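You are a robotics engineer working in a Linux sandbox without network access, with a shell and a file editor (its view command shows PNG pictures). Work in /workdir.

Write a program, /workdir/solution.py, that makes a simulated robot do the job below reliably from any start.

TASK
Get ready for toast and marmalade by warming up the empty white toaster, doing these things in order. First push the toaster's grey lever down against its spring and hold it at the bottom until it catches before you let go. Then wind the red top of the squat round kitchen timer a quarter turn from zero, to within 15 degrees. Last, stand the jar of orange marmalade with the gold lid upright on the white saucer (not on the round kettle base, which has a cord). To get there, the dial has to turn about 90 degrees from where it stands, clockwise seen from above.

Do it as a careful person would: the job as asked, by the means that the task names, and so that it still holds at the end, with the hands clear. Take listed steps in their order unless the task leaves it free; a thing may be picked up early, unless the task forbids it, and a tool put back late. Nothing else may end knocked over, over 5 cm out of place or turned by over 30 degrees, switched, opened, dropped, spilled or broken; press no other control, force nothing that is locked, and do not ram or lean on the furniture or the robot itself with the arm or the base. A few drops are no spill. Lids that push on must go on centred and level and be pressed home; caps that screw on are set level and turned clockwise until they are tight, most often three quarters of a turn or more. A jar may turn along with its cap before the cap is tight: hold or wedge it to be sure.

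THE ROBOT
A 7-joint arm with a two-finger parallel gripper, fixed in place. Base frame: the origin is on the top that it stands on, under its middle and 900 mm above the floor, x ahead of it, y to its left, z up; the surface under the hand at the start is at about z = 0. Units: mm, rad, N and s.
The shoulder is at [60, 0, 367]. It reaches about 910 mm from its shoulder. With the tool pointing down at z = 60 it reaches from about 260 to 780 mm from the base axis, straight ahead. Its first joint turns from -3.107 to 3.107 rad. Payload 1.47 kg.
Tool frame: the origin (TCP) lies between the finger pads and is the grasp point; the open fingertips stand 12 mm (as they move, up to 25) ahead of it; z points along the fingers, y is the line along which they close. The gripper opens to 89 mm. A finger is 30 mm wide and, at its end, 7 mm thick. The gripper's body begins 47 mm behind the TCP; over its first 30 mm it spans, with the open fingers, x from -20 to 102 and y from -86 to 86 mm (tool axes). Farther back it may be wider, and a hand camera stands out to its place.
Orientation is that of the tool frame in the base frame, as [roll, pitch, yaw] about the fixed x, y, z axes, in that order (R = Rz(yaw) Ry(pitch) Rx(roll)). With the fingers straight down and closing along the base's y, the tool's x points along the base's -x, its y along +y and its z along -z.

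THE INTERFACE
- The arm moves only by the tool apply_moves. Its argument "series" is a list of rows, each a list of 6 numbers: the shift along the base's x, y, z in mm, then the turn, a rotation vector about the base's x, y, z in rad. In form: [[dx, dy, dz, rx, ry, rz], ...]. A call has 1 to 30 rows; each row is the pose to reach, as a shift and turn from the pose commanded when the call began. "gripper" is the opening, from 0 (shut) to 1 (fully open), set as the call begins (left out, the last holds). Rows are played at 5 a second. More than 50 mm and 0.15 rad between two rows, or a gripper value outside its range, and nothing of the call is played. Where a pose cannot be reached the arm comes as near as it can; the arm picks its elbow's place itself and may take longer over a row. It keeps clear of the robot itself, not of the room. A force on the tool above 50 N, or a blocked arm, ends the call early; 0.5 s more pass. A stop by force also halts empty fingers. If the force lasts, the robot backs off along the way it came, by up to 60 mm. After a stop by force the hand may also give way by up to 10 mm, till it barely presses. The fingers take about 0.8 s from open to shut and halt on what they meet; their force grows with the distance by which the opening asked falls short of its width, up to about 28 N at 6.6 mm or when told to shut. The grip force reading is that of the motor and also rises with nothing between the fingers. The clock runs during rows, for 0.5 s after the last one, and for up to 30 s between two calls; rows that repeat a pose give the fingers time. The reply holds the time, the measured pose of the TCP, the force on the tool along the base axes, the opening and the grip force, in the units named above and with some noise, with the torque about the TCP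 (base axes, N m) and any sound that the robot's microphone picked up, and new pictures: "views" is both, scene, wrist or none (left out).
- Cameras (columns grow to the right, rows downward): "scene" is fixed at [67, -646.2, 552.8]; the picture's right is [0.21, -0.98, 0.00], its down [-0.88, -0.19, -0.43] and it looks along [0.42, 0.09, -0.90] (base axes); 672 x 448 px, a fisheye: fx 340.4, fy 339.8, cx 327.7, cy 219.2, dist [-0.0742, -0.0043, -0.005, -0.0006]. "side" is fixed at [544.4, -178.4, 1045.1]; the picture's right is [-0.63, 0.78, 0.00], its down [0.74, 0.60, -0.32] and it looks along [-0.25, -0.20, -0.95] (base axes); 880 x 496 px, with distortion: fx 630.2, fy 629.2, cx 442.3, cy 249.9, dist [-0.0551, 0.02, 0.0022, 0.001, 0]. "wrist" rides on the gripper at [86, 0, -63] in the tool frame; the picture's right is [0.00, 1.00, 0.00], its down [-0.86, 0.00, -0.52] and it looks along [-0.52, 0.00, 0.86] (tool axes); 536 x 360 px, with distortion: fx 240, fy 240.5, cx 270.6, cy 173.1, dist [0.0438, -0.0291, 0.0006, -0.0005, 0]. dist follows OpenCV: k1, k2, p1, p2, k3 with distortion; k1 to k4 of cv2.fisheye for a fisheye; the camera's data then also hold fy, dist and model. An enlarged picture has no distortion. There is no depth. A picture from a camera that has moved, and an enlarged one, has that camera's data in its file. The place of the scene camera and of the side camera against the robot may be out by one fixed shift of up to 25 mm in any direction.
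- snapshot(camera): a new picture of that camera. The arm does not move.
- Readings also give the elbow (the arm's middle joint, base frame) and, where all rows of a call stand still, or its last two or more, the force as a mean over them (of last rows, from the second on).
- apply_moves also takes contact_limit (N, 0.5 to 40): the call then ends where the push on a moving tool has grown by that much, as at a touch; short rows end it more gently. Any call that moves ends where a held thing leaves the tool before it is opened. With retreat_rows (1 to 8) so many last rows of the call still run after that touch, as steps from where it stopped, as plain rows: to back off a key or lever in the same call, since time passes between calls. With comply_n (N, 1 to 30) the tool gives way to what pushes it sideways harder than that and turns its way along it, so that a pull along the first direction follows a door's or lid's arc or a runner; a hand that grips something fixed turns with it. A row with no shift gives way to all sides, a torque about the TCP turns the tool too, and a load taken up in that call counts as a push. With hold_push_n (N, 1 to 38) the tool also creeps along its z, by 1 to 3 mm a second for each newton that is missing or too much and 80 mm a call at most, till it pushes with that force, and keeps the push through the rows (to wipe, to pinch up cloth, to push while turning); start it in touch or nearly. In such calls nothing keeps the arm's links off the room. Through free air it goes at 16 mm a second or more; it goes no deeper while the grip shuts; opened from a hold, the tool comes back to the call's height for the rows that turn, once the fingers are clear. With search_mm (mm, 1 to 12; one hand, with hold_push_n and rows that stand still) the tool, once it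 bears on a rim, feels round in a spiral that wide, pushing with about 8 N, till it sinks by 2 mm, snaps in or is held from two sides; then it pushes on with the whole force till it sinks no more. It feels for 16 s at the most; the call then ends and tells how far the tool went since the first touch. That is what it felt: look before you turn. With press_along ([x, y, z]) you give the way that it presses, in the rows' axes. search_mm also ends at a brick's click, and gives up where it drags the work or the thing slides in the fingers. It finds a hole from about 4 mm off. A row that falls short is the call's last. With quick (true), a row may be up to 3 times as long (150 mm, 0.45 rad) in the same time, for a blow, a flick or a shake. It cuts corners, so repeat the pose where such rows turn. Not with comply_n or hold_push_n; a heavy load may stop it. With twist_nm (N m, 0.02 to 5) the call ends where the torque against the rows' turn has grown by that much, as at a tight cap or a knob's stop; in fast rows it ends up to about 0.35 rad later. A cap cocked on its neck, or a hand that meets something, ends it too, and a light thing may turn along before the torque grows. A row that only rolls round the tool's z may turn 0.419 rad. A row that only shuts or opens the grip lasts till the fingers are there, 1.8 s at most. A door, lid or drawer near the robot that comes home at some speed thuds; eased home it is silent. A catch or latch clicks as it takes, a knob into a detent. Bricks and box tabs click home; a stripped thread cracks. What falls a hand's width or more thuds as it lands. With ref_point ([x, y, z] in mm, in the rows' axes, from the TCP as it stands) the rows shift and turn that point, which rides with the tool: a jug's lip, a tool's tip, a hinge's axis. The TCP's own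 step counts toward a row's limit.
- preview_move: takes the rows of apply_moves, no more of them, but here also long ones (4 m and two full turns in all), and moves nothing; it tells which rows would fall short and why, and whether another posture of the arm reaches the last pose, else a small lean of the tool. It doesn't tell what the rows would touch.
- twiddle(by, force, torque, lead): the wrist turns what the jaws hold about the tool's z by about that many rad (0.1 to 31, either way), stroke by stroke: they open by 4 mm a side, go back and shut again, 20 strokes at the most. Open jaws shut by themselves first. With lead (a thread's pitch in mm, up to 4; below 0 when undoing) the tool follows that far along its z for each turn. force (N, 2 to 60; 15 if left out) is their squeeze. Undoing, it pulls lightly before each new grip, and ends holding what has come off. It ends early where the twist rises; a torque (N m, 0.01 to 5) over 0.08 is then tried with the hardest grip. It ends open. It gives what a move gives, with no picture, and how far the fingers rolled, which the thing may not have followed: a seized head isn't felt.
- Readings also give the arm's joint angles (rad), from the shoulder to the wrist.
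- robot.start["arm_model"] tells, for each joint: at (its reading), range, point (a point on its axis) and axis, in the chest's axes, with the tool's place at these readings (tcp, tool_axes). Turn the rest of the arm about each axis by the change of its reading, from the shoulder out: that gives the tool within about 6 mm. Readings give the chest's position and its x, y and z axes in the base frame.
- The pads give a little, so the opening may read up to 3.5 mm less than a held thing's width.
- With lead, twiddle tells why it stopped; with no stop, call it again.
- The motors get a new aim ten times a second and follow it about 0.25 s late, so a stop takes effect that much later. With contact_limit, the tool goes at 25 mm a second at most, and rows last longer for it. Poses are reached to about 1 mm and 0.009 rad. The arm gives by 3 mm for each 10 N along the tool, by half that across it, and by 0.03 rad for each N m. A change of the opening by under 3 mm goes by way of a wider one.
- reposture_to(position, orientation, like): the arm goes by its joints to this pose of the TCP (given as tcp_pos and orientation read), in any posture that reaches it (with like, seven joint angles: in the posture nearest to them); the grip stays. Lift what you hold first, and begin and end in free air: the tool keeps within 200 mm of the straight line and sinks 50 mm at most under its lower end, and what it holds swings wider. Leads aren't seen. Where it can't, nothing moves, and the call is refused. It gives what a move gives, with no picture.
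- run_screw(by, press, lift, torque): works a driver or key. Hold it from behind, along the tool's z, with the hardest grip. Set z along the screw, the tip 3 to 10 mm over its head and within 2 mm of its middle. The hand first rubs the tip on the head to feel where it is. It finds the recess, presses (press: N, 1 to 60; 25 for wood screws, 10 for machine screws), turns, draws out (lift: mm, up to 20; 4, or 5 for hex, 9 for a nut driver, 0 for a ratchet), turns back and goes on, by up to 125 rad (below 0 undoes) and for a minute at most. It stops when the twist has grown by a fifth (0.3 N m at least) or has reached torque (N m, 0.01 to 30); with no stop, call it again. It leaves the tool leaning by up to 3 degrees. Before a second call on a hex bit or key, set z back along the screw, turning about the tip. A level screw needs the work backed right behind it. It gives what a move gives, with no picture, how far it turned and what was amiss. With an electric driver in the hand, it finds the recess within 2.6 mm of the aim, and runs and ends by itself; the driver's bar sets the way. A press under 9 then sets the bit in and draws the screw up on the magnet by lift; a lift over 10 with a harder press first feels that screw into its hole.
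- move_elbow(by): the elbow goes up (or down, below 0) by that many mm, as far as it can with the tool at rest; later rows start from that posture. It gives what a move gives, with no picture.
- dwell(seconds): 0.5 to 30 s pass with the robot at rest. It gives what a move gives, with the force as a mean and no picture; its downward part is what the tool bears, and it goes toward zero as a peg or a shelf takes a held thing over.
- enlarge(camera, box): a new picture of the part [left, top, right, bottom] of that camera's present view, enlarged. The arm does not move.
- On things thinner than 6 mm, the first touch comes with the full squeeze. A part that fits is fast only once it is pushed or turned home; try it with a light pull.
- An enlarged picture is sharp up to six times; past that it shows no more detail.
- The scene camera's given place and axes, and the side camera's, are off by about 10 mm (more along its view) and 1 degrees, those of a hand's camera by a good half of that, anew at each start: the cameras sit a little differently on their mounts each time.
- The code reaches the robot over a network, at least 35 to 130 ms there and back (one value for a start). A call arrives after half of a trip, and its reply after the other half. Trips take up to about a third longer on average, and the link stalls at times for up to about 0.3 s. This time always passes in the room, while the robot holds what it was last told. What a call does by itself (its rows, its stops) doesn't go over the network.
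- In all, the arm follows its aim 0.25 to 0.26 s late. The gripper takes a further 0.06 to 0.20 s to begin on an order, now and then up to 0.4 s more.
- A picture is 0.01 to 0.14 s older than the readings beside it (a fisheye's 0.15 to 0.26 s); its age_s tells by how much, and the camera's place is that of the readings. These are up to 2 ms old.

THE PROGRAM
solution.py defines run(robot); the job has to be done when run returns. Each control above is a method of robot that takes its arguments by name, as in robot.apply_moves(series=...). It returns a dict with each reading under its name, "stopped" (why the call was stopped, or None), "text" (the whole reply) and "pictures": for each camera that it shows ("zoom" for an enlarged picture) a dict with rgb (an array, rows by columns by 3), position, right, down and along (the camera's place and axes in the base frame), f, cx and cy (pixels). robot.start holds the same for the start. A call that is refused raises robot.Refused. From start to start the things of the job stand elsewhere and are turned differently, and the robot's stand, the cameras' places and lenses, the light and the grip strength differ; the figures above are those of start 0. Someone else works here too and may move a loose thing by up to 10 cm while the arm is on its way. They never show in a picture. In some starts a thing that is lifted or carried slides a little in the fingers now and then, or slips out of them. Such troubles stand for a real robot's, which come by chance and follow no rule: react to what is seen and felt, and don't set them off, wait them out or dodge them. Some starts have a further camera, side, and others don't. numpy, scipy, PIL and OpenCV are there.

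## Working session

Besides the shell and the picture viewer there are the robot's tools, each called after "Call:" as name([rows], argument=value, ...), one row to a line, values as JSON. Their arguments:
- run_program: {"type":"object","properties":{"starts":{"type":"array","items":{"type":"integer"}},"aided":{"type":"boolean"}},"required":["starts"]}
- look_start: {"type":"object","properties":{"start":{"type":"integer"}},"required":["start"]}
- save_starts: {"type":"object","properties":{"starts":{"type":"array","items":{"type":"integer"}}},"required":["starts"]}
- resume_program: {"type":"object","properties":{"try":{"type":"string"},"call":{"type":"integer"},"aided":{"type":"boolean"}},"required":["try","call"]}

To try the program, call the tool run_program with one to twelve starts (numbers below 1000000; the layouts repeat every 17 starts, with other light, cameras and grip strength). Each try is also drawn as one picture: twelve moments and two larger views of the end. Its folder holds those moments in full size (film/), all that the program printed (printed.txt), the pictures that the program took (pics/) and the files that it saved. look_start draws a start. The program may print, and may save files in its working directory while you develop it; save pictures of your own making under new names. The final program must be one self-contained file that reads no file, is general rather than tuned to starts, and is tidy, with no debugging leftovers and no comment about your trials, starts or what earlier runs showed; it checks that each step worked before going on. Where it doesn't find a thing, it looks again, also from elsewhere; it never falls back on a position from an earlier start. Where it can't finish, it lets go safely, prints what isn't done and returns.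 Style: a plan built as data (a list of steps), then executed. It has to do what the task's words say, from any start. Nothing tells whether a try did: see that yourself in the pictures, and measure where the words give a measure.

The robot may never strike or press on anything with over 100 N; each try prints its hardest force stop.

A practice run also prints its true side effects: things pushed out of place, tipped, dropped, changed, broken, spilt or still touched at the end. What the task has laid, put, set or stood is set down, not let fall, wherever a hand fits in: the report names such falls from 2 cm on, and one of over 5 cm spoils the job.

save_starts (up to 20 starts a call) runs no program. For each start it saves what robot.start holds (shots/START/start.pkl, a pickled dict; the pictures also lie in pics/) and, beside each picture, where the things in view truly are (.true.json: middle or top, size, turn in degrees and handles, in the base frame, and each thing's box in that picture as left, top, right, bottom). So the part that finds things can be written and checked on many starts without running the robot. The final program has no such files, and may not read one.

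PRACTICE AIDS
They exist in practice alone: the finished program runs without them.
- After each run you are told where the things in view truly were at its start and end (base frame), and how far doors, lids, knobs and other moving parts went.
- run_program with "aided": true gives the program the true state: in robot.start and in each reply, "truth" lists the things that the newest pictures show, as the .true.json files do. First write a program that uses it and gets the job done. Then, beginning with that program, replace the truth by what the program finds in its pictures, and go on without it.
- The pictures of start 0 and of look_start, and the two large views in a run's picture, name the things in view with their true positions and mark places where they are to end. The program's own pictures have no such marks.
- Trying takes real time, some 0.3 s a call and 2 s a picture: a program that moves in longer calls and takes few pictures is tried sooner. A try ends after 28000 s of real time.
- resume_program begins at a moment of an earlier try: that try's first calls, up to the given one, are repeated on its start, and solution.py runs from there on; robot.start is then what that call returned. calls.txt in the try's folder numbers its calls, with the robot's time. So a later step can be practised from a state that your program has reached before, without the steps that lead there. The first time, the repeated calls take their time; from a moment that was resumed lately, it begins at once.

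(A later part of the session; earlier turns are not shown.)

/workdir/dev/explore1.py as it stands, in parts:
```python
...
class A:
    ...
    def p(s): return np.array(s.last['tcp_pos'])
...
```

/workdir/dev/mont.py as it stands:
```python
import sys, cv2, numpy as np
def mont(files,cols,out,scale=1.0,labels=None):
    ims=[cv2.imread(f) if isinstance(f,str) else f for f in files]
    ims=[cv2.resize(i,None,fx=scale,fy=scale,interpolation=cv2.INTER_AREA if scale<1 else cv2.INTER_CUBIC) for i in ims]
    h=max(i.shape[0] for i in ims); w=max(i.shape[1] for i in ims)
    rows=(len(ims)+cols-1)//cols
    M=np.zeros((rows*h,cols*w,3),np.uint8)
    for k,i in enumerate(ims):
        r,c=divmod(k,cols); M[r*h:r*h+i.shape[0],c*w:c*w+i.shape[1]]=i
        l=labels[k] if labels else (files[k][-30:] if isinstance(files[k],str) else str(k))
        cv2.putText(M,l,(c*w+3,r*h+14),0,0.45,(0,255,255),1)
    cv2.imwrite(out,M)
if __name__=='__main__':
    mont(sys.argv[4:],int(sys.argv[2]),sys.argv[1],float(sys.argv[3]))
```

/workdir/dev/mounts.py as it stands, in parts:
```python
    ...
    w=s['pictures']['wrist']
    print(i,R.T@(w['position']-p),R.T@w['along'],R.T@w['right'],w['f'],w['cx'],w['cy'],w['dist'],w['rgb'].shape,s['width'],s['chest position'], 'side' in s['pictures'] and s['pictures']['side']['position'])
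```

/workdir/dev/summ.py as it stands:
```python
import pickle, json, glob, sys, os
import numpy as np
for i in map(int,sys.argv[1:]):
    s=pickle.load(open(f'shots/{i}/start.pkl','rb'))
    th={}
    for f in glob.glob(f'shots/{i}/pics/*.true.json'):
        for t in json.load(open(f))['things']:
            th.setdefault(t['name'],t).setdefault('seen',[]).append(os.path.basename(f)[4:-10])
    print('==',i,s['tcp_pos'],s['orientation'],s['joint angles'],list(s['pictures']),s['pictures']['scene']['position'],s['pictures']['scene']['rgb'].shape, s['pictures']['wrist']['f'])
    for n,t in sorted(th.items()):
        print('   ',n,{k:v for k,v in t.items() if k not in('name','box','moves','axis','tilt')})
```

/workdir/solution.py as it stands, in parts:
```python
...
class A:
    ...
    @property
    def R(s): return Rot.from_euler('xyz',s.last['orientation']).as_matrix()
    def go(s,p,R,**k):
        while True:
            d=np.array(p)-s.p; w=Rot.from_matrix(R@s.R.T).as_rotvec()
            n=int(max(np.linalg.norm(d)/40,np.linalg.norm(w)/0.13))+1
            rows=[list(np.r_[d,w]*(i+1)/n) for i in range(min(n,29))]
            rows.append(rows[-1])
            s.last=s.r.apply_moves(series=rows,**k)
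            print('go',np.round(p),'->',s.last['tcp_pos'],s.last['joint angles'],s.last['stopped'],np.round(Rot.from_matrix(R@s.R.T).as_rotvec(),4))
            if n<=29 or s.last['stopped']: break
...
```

View /workdir/dev/m.png

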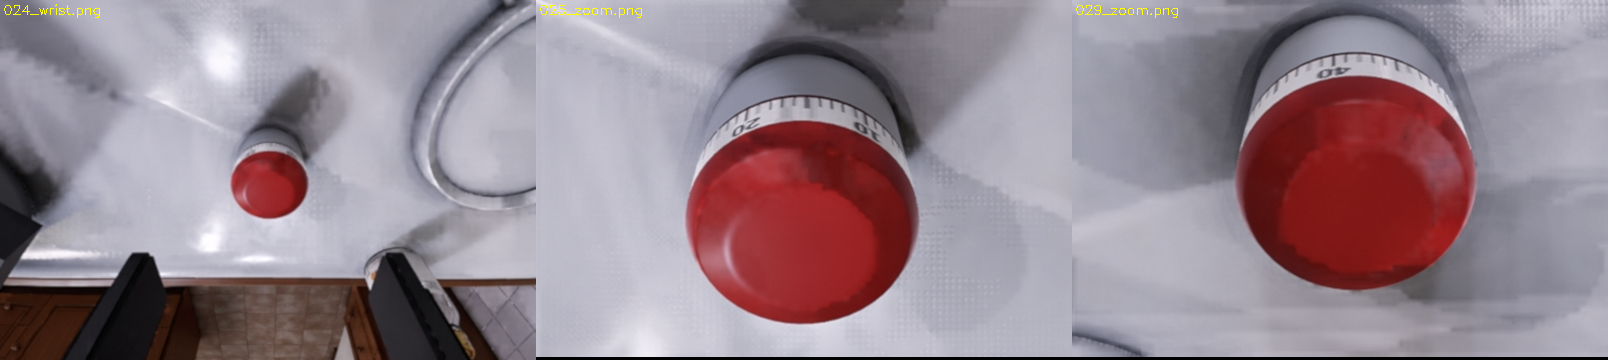

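```bash
cd /workdir
cat > dev/geo.py <<'E'
import numpy as np, cv2, json, glob, os
from scipy.spatial.transform import Rotation as Rot
from scipy.optimize import least_squares
np.set_printoptions(precision=3,suppress=True,linewidth=200)
def load(f):
    d=json.load(open(f[:-4]+'.json')); d['rgb']=cv2.imread(f)[:,:,::-1].copy(); d['name']=f
    return d
class Cam:
    def __init__(s,d,corr=np.zeros(6)):
        s.d=d; s.rgb=d['rgb']
        R=np.c_[d['right'],d['down'],d['along']]; u,_,v=np.linalg.svd(R); s.R0=u@v; s.p0=np.array(d['position'],float)
        s.K=np.array([[d['f'],0,d['cx']],[0,d.get('fy',d['f']),d['cy']],[0,0,1.]])
        s.dist=np.array(d.get('dist',[0,0,0,0,0]),float); s.set(corr)
    def set(s,c):
        s.p=s.p0+s.R0@c[:3]; s.R=s.R0@Rot.from_rotvec(c[3:]).as_matrix(); return s
    def norm(s,uv):
        return cv2.undistortPoints(np.array(uv,float).reshape(-1,1,2),s.K,s.dist).reshape(-1,2)
    def rays(s,uv):
        n=s.norm(uv); r=np.c_[n,np.ones(len(n))]@s.R.T
        return r/np.linalg.norm(r,axis=1)[:,None]
    def plane(s,uv,z):
        r=s.rays(uv); return s.p+r*((z-s.p[2])/r[:,2])[:,None]
    def proj(s,P):
        q=(np.array(P,float).reshape(-1,3)-s.p)@s.R
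        return cv2.projectPoints(q,np.zeros(3),np.zeros(3),s.K,s.dist)[0].reshape(-1,2)
def tri(cams,uvs):
    A=np.zeros((3,3));b=np.zeros(3)
    for c,uv in zip(cams,uvs):
        r=c.rays([uv])[0]; M=np.eye(3)-np.outer(r,r); A+=M; b+=M@c.p
    return np.linalg.solve(A,b)
def handeye(cams,verbose=True):
    sift=cv2.SIFT_create(contrastThreshold=0.015)
    F=[]
    for c in cams:
        g=cv2.cvtColor(c.rgb,cv2.COLOR_RGB2GRAY)
        k,de=sift.detectAndCompute(g,None)
        n=c.norm([x.pt for x in k]); n=np.c_[n,np.ones(len(n))]; F.append((n/np.linalg.norm(n,axis=1)[:,None],de))
    I,J,A,B=[],[],[],[]
    for i in range(len(cams)):
        for j in range(i):
            if np.linalg.norm(cams[i].p0-cams[j].p0)<40: continue
            for m,n in cv2.BFMatcher().knnMatch(F[i][1],F[j][1],k=2):
                if m.distance<0.75*n.distance:
                    I.append(i);J.append(j);A.append(F[i][0][m.queryIdx]);B.append(F[j][0][m.trainIdx])
    I,J,A,B=map(np.array,(I,J,A,B))
    R0=np.array([c.R0 for c in cams]); P0=np.array([c.p0 for c in cams])
    def res(x,full=False):
        R=R0@Rot.from_rotvec(x[3:]).as_matrix(); P=P0+R0@x[:3]
        a=np.einsum('nij,nj->ni',R[I],A); b=np.einsum('nij,nj->ni',R[J],B); t=P[J]-P[I]
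        na,nb=np.cross(t,a),np.cross(t,b)
        e=240*np.sum(na*b,1)/np.sqrt(np.sum(na**2,1)+np.sum(nb**2,1))
        if full:
            n=np.cross(a,b); nn=np.sum(n*n,1)
            return e,np.sum(nb*n,1)/nn,np.sum(na*n,1)/nn
        return e
    x=np.zeros(6); sig=np.r_[[6.]*3,[0.01]*3]
    for gate,sc in((15,3),(4,1),(2,.5)):
        e,da,db=res(x,True); ok=(abs(e)<gate)&(da>140)&(db>140)&(da<3000)
        r=least_squares(lambda x:np.r_[res(x)[ok],0.3*x/sig],x,loss='cauchy',f_scale=sc,x_scale=sig); x=r.x
    C=np.linalg.inv(r.jac.T@r.jac)*0.25
    if verbose: print(len(I),ok.sum(),'med',np.median(abs(res(x)[ok])),'x',x[:3],np.degrees(x[3:]),'sd',np.sqrt(np.diag(C))[:3],np.degrees(np.sqrt(np.diag(C))[3:]))
    return x
E
cat > dev/t1.py <<'E'
from geo import *
fs=sorted(glob.glob('../runs/003_start0/pics/*_wrist.png'))
cams=[Cam(load(f)) for f in fs[:10]]
x=handeye(cams)
handeye(cams[:5]);handeye(cams[:3]);handeye(cams[:2]); handeye(cams[1:6]); handeye(cams[5:])
for c in cams:
    r=c.rgb.astype(float); m=((r[...,0]>1.9*r[...,1])&(r[...,0]>1.7*r[...,2])&(r[...,0]>70)&(r[...,1]<1.25*r[...,2])).astype(np.uint8)
    n,l,st,ce=cv2.connectedComponentsWithStats(m)
    if n<2: continue
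    k=1+np.argmax(st[1:,4])
    print(c.d['name'][-14:],st[k,4],c.set(np.zeros(6)).plane([ce[k]],53)[0],c.set(x).plane([ce[k]],53)[0])
E
cd dev; python3 t1.py
```

```text
1010 311 med 0.2022279279458985 x [ 0.227 -6.316  7.188] [ 0.443  0.203 -0.165] sd [0.311 0.597 0.724] [0.08  0.025 0.078]
435 192 med 0.2410304110342551 x [-0.353 -5.082  8.283] [ 0.529  0.226 -0.206] sd [0.709 1.232 1.386] [0.151 0.036 0.132]
176 115 med 0.2042046470408215 x [-2.521 -7.067 10.685] [ 0.308  0.277 -0.037] sd [0.962 2.274 2.017] [0.256 0.048 0.195]
42 21 med 0.12844845680934372 x [ -2.377 -44.501  -0.876] [ 0.769 -0.027  0.113] sd [ 3.415 14.498 10.063] [0.44  0.255 0.901]
418 211 med 0.19922435889530754 x [ 3.052 -7.548  5.913] [ 0.336  0.089 -0.068] sd [1.541 1.284 1.338] [0.138 0.148 0.161]
178 33 med 0.31045011683721396 x [  8.627 -32.394  -3.665] [-2.318 -0.607  0.445] sd [0.702 3.155 4.671] [0.558 0.156 0.26 ]
/000_wrist.png 883 [ 283.657 -235.791   53.   ] [ 275.649 -236.54    53.   ]
/002_wrist.png 781 [ 272.721 -222.744   53.   ] [ 280.956 -235.09    53.   ]
/017_wrist.png 2571 [ 274.189 -227.546   53.   ] [ 279.453 -234.508   53.   ]
/021_wrist.png 3697 [ 275.92  -228.806   53.   ] [ 281.944 -236.44    53.   ]
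/024_wrist.png 3807 [ 273.06  -238.468   53.   ] [ 280.551 -232.27    53.   ]
/028_wrist.png 4209 [ 284.272 -236.467   53.   ] [ 275.333 -236.183   53.   ]
/032_wrist.png 4217 [ 284.272 -236.135   53.   ] [ 275.245 -235.888   53.   ]
```

```bash
cd /workdir/dev; cat >> geo.py <<'E'
def rect(c,o,u,v,ru,rv,step=1.):
    U,V=np.meshgrid(np.arange(ru[0],ru[1],step),np.arange(rv[0],rv[1],step))
    P=np.array(o)+U[...,None]*np.array(u)+V[...,None]*np.array(v)
    uv=c.proj(P.reshape(-1,3)).reshape(*U.shape,2).astype(np.float32)
    return cv2.remap(c.rgb,uv[...,0],uv[...,1],cv2.INTER_CUBIC)[:,:,::-1].copy()
def grid(im,ru,rv,step,g=10):
    for a in range(int(np.ceil(ru[0]/g))*g,int(ru[1]),g):
        x=int(round((a-ru[0])/step)); im[::4,x]=(0,255,0) if a else (0,0,255)
        if a%(2*g)==0: cv2.putText(im,str(a),(x,im.shape[0]-4),0,.35,(255,255,0),1)
    for a in range(int(np.ceil(rv[0]/g))*g,int(rv[1]),g):
        y=int(round((a-rv[0])/step)); im[y,::4]=(0,255,0) if a else (0,0,255)
        if a%(2*g)==0: cv2.putText(im,str(a),(0,y),0,.35,(255,255,0),1)
    return im
E
cat > t2.py <<'E'
from geo import *
from mont import mont
x=np.r_[0.227,-6.316,7.188,np.radians([0.443,0.203,-0.165])]
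D='../runs/003_start0/pics/'
C={n:Cam(load(D+n+'.png'),x) for n in ['000_wrist','002_wrist','006_wrist','007_zoom','009_wrist','010_zoom','012_wrist','013_zoom']}
H=np.array([571,-418,0.]); a=np.radians(15); u=np.array([np.cos(a),np.sin(a),0]); v=np.array([-np.sin(a),np.cos(a),0]); Z=np.array([0,0,1.])
T=np.c_[u,v,Z]
def t(**k):
    P=tri([C[n[1:]] for n in k],list(k.values())); print((P-H)@T,[np.round(C[n[1:]].proj(P)[0]-uv,1) for n,uv in k.items()])
t(_007_zoom=(149,123),_009_wrist=(223.5,104),_012_wrist=(152,133),_013_zoom=(57,113))
t(_007_zoom=(253,63),_009_wrist=(311,104),_012_wrist=(244,78),_013_zoom=(239,7))
t(_010_zoom=(266,180),_013_zoom=(247,178),_007_zoom=(259,179))
t(_010_zoom=(317,306),_013_zoom=(289,229))
t(_010_zoom=(217,322),_013_zoom=(231,302),_007_zoom=(239,248))
ims=[]
for n in ['002_wrist','006_wrist','012_wrist']:
    ims.append(grid(rect(C[n],H+Z*185,u,-v,(-30,290),(-100,100),.6),(-30,290),(-100,100),.6,20))
for n in ['007_zoom','010_zoom','013_zoom']:
    ims.append(grid(rect(C[n],H+Z*154,u,-v,(-40,66),(-35,35),.2),(-40,66),(-35,35),.2,10))
for n in ['007_zoom','010_zoom','013_zoom']:
    ims.append(grid(rect(C[n],H+u*15,-v,-Z,(-100,100),(-200,0),.5),(-100,100),(-200,0),.5,20))
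mont(ims,3,'m.png')
E
python3 t2.py
```

```text
[ 75.69   43.866 179.686] [array([-3.3,  0.5]), array([-0.4,  0.1]), array([ 1.6, -0.6]), array([ 3.3, -0.9])]
[ 67.479 -39.238 185.308] [array([7.5, 1.3]), array([ 0.7, -2.3]), array([ 1.9, -1. ]), array([-14.1,   5.8])]
[ 13.198   0.111 149.2  ] [array([ 0.8, -0.5]), array([0.2, 0.6]), array([-0.4,  0.1])]
[  8.984 -29.705  50.68 ] [array([-0.7,  0.5]), array([ 0.2, -0.7])]
[ 1.488 31.124 46.405] [array([-0.5,  0.2]), array([-0.7, -0.2]), array([ 0.6, -0.1])]
```

View /workdir/dev/m.png

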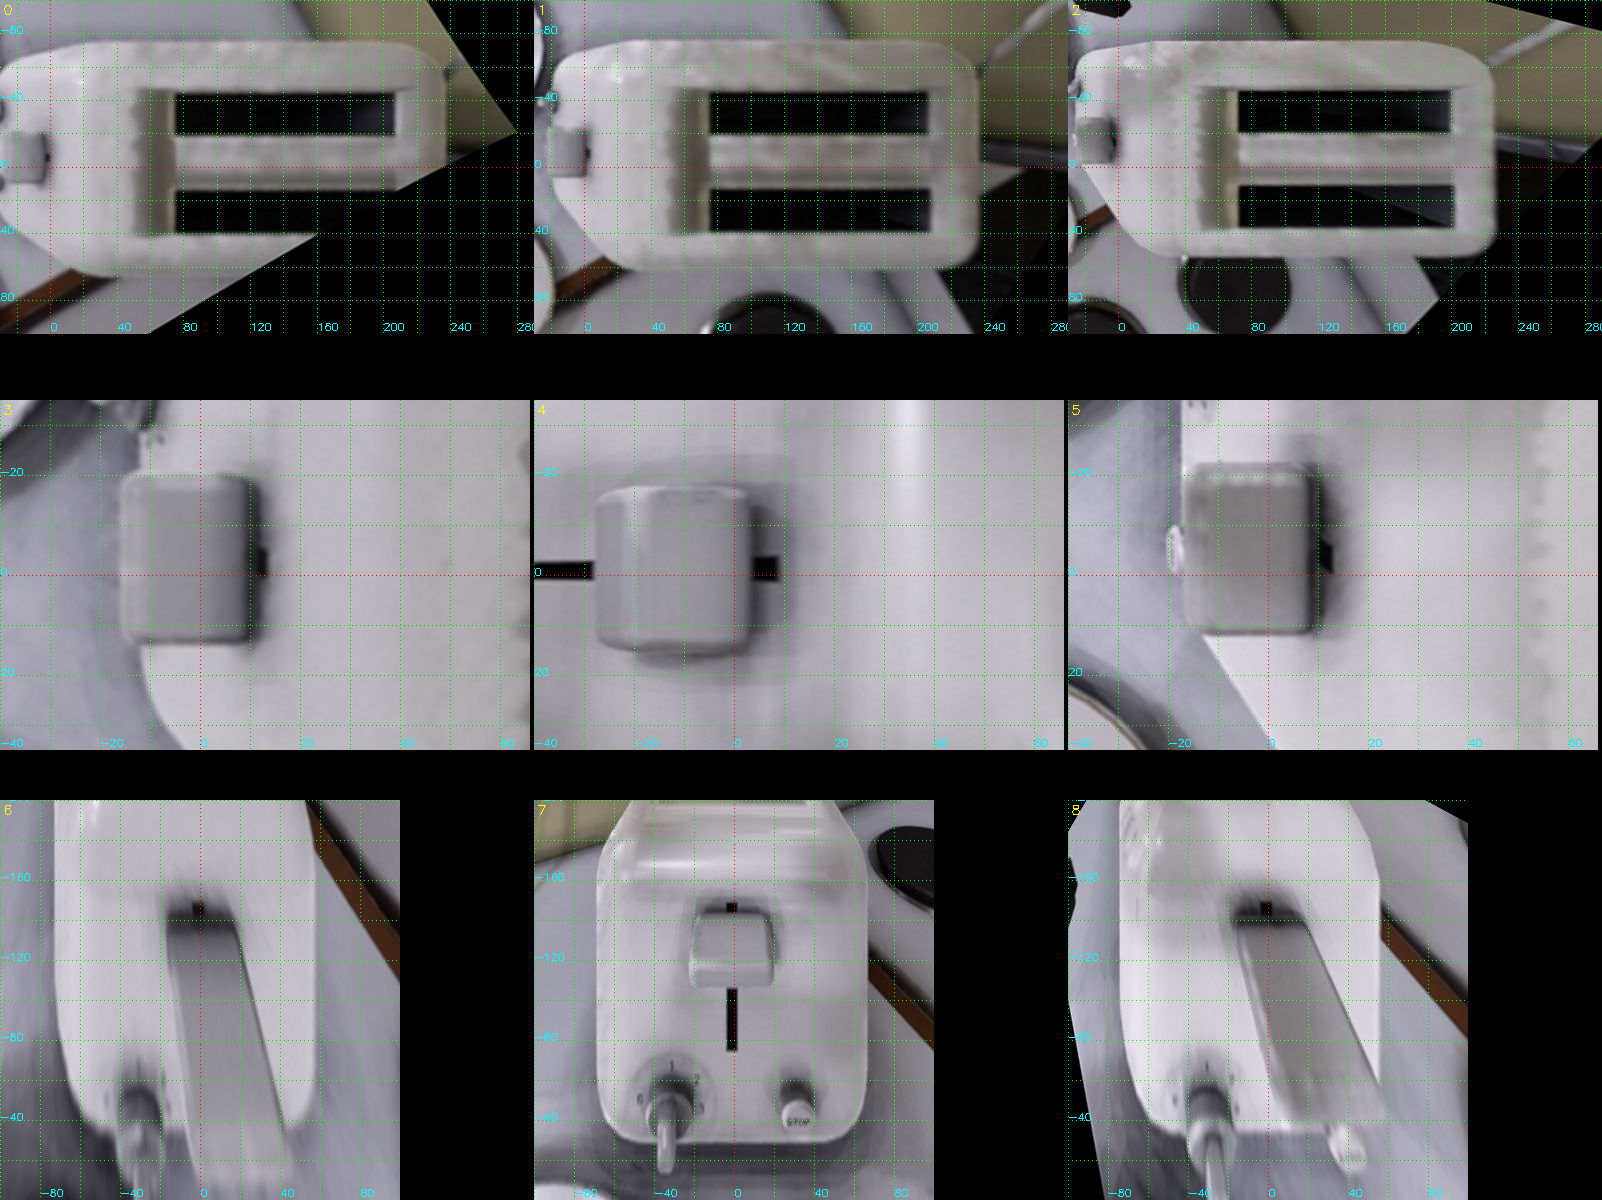

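```bash
cd /workdir
cat > dev/lib1.py <<'E'
import numpy as np, pickle
from scipy.spatial.transform import Rotation as Rot
SH=np.array([60.,0,367]); UP=np.array([0,0,1.])
CAM=np.array([86,0,-63.]); AL=np.array([-.517,0,.856])
def dirn(a): return np.array([np.cos(np.radians(a)),np.sin(np.radians(a)),0])
def azim(p): return np.degrees(np.arctan2(p[1]-SH[1],p[0]-SH[0]))
def frame(heading,tilt=0,az=None):
    az=heading if az is None else az
    return Rot.from_rotvec(np.cross(dirn(az),UP)*np.radians(tilt)).as_matrix()@np.c_[dirn(heading),dirn(heading-90),-UP]
class A:
    def __init__(s,r): s.r=r; s.last=r.start
    @property
    def p(s): return np.array(s.last['tcp_pos'])
    @property
    def R(s): return Rot.from_euler('xyz',s.last['orientation']).as_matrix()
    def show(s,tag):
        o=s.last; extra={k:v for k,v in o.items() if k not in('text','pictures','truth','time_s','tcp_pos','orientation','wrist_force','moment','width','grip_force','joint angles','elbow','chest position','chest axes','stopped')}
        print(tag,'t',o['time_s'],o['tcp_pos'],'F',o['wrist_force'],'M',o['moment'],'w',o['width'],o['grip_force'],'q',o['joint angles'],o['stopped'] or '',extra or '')
    def go(s,p,R=None,step=40,hold=1,tag='go',**k):
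        R=s.R if R is None else R
        d=np.array(p)-s.p; w=Rot.from_matrix(R@s.R.T).as_rotvec()
        n=min(int(max(np.linalg.norm(d)/step,np.linalg.norm(w)/0.13))+1,30-hold)
        rows=[list(np.r_[d,w]*(i+1)/n) for i in range(n)]
        s.last=s.r.apply_moves(series=rows+rows[-1:]*hold,**k); s.show(tag)
    def jump(s,p,heading,tilt=0,az=None):
        R=frame(heading,tilt,az); ra=azim(p)
        like=[np.radians(ra),0,0,2,0,1.2-np.radians(tilt),np.radians((ra-heading+180)%360-180)]
        s.last=s.r.reposture_to(position=list(map(float,p)),orientation=list(Rot.from_matrix(R).as_euler('xyz')),like=like); s.show('jump')
    def grip(s,g,n=1,**k):
        s.last=s.r.apply_moves(series=[[0]*6]*n,gripper=g,**k); s.show('grip')
    def dwell(s,t): s.last=s.r.dwell(seconds=t); s.show('dwell')
    def snap(s,names=()):
        o=s.r.snapshot(camera='wrist')
        for t in o.get('truth',[]):
            if t['name'] in names: print('   ',{k:v for k,v in t.items() if k in('name','centre','now','yaw','tilt')})
        return o
    def zoom(s,box): return s.r.enlarge(camera='wrist',box=box)
    def view(s,target,dist,heading,tilt=0,az=None):
        R=frame(heading,tilt,az); s.jump(np.array(target)-R@(CAM+AL*dist),heading,tilt,az)
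E
cat > dev/explore2.py <<'E'
def run(robot):
    a=A(robot)
    T={t['name']:t for t in robot.start['truth']}
    a.jump([400,-380,380],-45,31); a.snap()
    h=np.array(T['toaster lever']['handles'][0]); u=dirn(15)
    R=frame(-75,40,15)
    tip=h-4.5*u
    off=R@np.array([0,0,25.])+7*(-np.cos(np.radians(40))*u-np.sin(np.radians(40))*UP)
    a.grip(0)
    a.jump(tip-off+UP*80-u*30,-75,40,15); a.snap()
    a.go(tip-off+UP*12,R); a.snap()
    for i in range(9):
        a.go(a.p-UP*10,R,step=5,hold=2,contact_limit=15,tag='press')
        if a.last['stopped']: break
    print(a.last['text'])
    a.dwell(1);print(a.last['text']); a.dwell(1)
    a.snap(['toaster lever'])
    a.go(a.p+UP*15,R,hold=3); a.snap(['toaster lever'])
    a.go(a.p+UP*100-u*60,R); a.snap(['toaster lever'])
    a.grip(1)
    a.view(h-UP*30,230,15,65); a.snap(['toaster lever']); a.zoom([170,70,370,270])
    a.go(a.p+UP*100)
    # fingertip lengths
    a.jump([330,-330,200],-45)
    for g in(1,.8,.68,0):
        a.go([340,-340,35],frame(-45),gripper=g)
        a.go([340,-340,5],frame(-45),step=2,contact_limit=4,tag='touch'); a.dwell(.5)
        a.go([340,-340,35],frame(-45))
    a.go([330,-330,180],frame(-45),gripper=1)
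    d=np.array(T['dial']['centre']); idx=T['kitchen timer']['yaw']-90
    a.jump([d[0],d[1],150],idx+45); a.snap(); a.zoom([200,40,340,180])
    a.go([d[0],d[1],57],frame(idx+45)); a.snap()
    a.grip(0,4); a.snap(['dial','kitchen timer'])
    for k in range(3):
        a.go(a.p,frame(idx+45-30*(k+1)),hold=2); a.snap(['dial','kitchen timer'])
    a.grip(1,2);a.snap(['dial','kitchen timer'])
    a.go(a.p+UP*130); a.snap(['dial','kitchen timer'])
    j=np.array(T['orange marmalade jar']['centre']); aj=azim(j); R=frame(aj,50)
    g=np.r_[j[:2],83]
    a.jump(g-R[:,2]*100+UP*50,aj,50); a.snap(['dial']); a.zoom([170,70,370,270])
    a.go(g-R[:,2]*70,R); a.snap()
    a.go(g,R); a.snap()
    a.grip(0,5); a.snap(['orange marmalade jar'])
    a.go(g+UP*32,R,hold=3); a.snap(['orange marmalade jar'])
    s=np.array(T['saucer']['centre']); R=frame(azim(s),50)
    e=np.r_[s[:2],83+32]
    a.go(e-dirn(azim(s))*130,R,hold=3); a.snap(['orange marmalade jar'])
    a.go(e,R,hold=3); a.snap(['orange marmalade jar'])
    a.go(e-UP*40,R,step=2,contact_limit=3); a.dwell(.5); a.snap(['orange marmalade jar'])
    a.grip(1,3); a.snap(['orange marmalade jar'])
    a.go(a.p-R[:,2]*100,R); a.snap(['orange marmalade jar'])
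    a.jump([400,-380,380],-45,31)
    for i in range(10):
        a.dwell(30); a.snap(['dial','toaster lever'])
E
cat dev/lib1.py dev/explore2.py > solution.py
```

```text
(no output)
```

Call:
run_program(starts=[0], aided=true)

```text
start 0: the program ran to its end; ended at 404 s after 106 calls; force stops 0; side effects: none; picture: runs/004_start0/film.png
truly, at the start (base frame, mm): toaster lever middle [666.0, -393.0, 120.0], slid to -0.0 (shut 0.0, open 58.0); dial middle [279.0, -235.0, 48.0], turned to 0.0 degrees (shut 0.0, open 355.0); orange marmalade jar middle [283.0, -456.0, 52.0], turned -156.0 degrees; saucer middle [561.0, -588.0, 10.0], turned 45.0 degrees; lid middle [283.0, -455.0, 100.0], turned -156.0 degrees; drink bottle cap middle [349.0, -26.0, 195.0], turned -93.0 degrees; kitchen timer middle [279.0, -235.0, 17.0], turned 43.0 degrees
truly, at the end (base frame, mm): toaster lever middle [666.0, -393.0, 120.0], slid to -0.0 (shut 0.0, open 58.0); dial middle [279.0, -236.0, 48.0], turned to 7.5 degrees (shut 0.0, open 355.0); orange marmalade jar middle [561.0, -589.0, 57.0], turned -144.0 degrees; saucer middle [561.0, -588.0, 10.0], turned 45.0 degrees; browning dial middle [572.0, -387.0, 52.0], turned to 0.0 degrees (shut 0.0, open 270.0); lid middle [561.0, -589.0, 105.0], turned -144.0 degrees; kettle base middle [469.0, -359.0, 12.0], turned -83.0 degrees; toaster cancel button middle [591.0, -446.0, 52.0], slid to -0.0 (shut 0.0, open 4.0); drink bottle cap middle [349.0, -26.0, 195.0], turned -93.0 degrees; kettle plug middle [730.0, -128.0, 358.0], turned -45.0 degrees; kitchen timer middle [279.0, -236.0, 17.0], turned -6.0 degrees; toaster plug middle [774.0, -172.0, 358.0], turned -45.0 degrees; toaster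 middle [707.0, -382.0, 89.0], turned -75.0 degrees; kettle cord middle [653.0, -167.0, 96.0]; thyme jar lid middle [507.0, -34.0, 130.0], turned -53.0 degrees
truly, parts that move: toaster lever slides from 0 (shut) to 58 (open) mm: -0 at the start, -0 to 58 on the way, -0 at the end; dial turns from 0 (shut) to 355 (open) degrees: 0 at the start, 0 to 40.6 on the way, 7.5 at the end; browning dial turns from 0 (shut) to 270 (open) degrees: 0 at the start, 0 to 0 on the way, 0 at the end; toaster cancel button slides from 0 (shut) to 4 (open) mm: -0 at the start, -0 to -0 on the way, -0 at the end
q [-1.119, -0.237, 0.265, 2.344, 0.195, 0.49, -0.199]  {'mean force': [0.03, 0.01, -0.03]}
    {'name': 'toaster lever', 'centre': [666.0, -393.0, 120.0], 'now': -0.0}
    {'name': 'dial', 'centre': [279.0, -236.0, 48.0], 'now': 28.9}
dwell t 220.1 [400.1, -379.7, 379.9] F [0.2, 0.7, 1.1] M [0.0, -0.01, -0.05] w 88.7 0.0 q [-1.119, -0.237, 0.265, 2.344, 0.195, 0.49, -0.199]  {'mean force': [0.05, 0.02, 0.0]}
    {'name': 'toaster lever', 'centre': [666.0, -393.0, 120.0], 'now': -0.0}
    {'name': 'dial', 'centre': [279.0, -236.0, 48.0], 'now': 25.9}
dwell t 250.6 [400.1, -379.7, 379.9] F [0.2, -0.2, 0.6] M [-0.01, -0.01, -0.01] w 88.7 0.1 q [-1.119, -0.237, 0.265, 2.344, 0.195, 0.49, -0.199]  {'mean force': [-0.03, 0.02, 0.01]}
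    {'name': 'toaster lever', 'centre': [666.0, -393.0, 120.0], 'now': -0.0}
    {'name': 'dial', 'centre': [279.0, -236.0, 48.0], 'now': 22.8}
dwell t 281.2 [400.1, -379.7, 379.9] F [-0.8, 0.1, 0.5] M [0.01, 0.0, 0.01] w 88.7 0.0 q [-1.119, -0.237, 0.265, 2.344, 0.195, 0.49, -0.199]  {'mean force': [-0.02, 0.02, 0.02]}
    {'name': 'toaster lever', 'centre': [666.0, -393.0, 120.0], 'now': -0.0}
    {'name': 'dial', 'centre': [279.0, -236.0, 48.0], 'now': 19.7}
dwell t 311.8 [400.1, -379.7, 379.9] F [0.7, -0.9, 0.1] M [-0.01, -0.02, 0.01] w 88.7 0.1 q [-1.119, -0.237, 0.265, 2.344, 0.195, 0.49, -0.199]  {'mean force': [0.03, -0.07, -0.02]}
    {'name': 'toaster lever', 'centre': [666.0, -393.0, 120.0], 'now': -0.0}
    {'name': 'dial', 'centre': [279.0, -236.0, 48.0], 'now': 16.7}
dwell t 342.4 [400.1, -379.7, 379.9] F [0.7, -0.8, 1.0] M [0.03, -0.05, -0.01] w 88.7 0.0 q [-1.119, -0.237, 0.265, 2.344, 0.195, 0.49, -0.199]  {'mean force': [-0.03, 0.02, -0.03]}
    {'name': 'toaster lever', 'centre': [666.0, -393.0, 120.0], 'now': -0.0}
    {'name': 'dial', 'centre': [279.0, -236.0, 48.0], 'now': 13.6}
dwell t 373.0 [400.1, -379.7, 379.9] F [0.1, -0.4, -0.8] M [0.02, 0.02, 0.01] w 88.7 0.0 q [-1.119, -0.237, 0.265, 2.344, 0.195, 0.49, -0.199]  {'mean force': [0.0, 0.03, 0.0]}
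    {'name': 'toaster lever', 'centre': [666.0, -393.0, 120.0], 'now': -0.0}
    {'name': 'dial', 'centre': [279.0, -236.0, 48.0], 'now': 10.6}
dwell t 403.6 [400.1, -379.7, 379.9] F [-0.4, -0.4, 0.5] M [0.03, -0.01, -0.03] w 88.7 0.0 q [-1.119, -0.237, 0.265, 2.344, 0.195, 0.49, -0.199]  {'mean force': [0.02, 0.0, 0.01]}
    {'name': 'toaster lever', 'centre': [666.0, -393.0, 120.0], 'now': -0.0}
    {'name': 'dial', 'centre': [279.0, -236.0, 48.0], 'now': 7.5}
```

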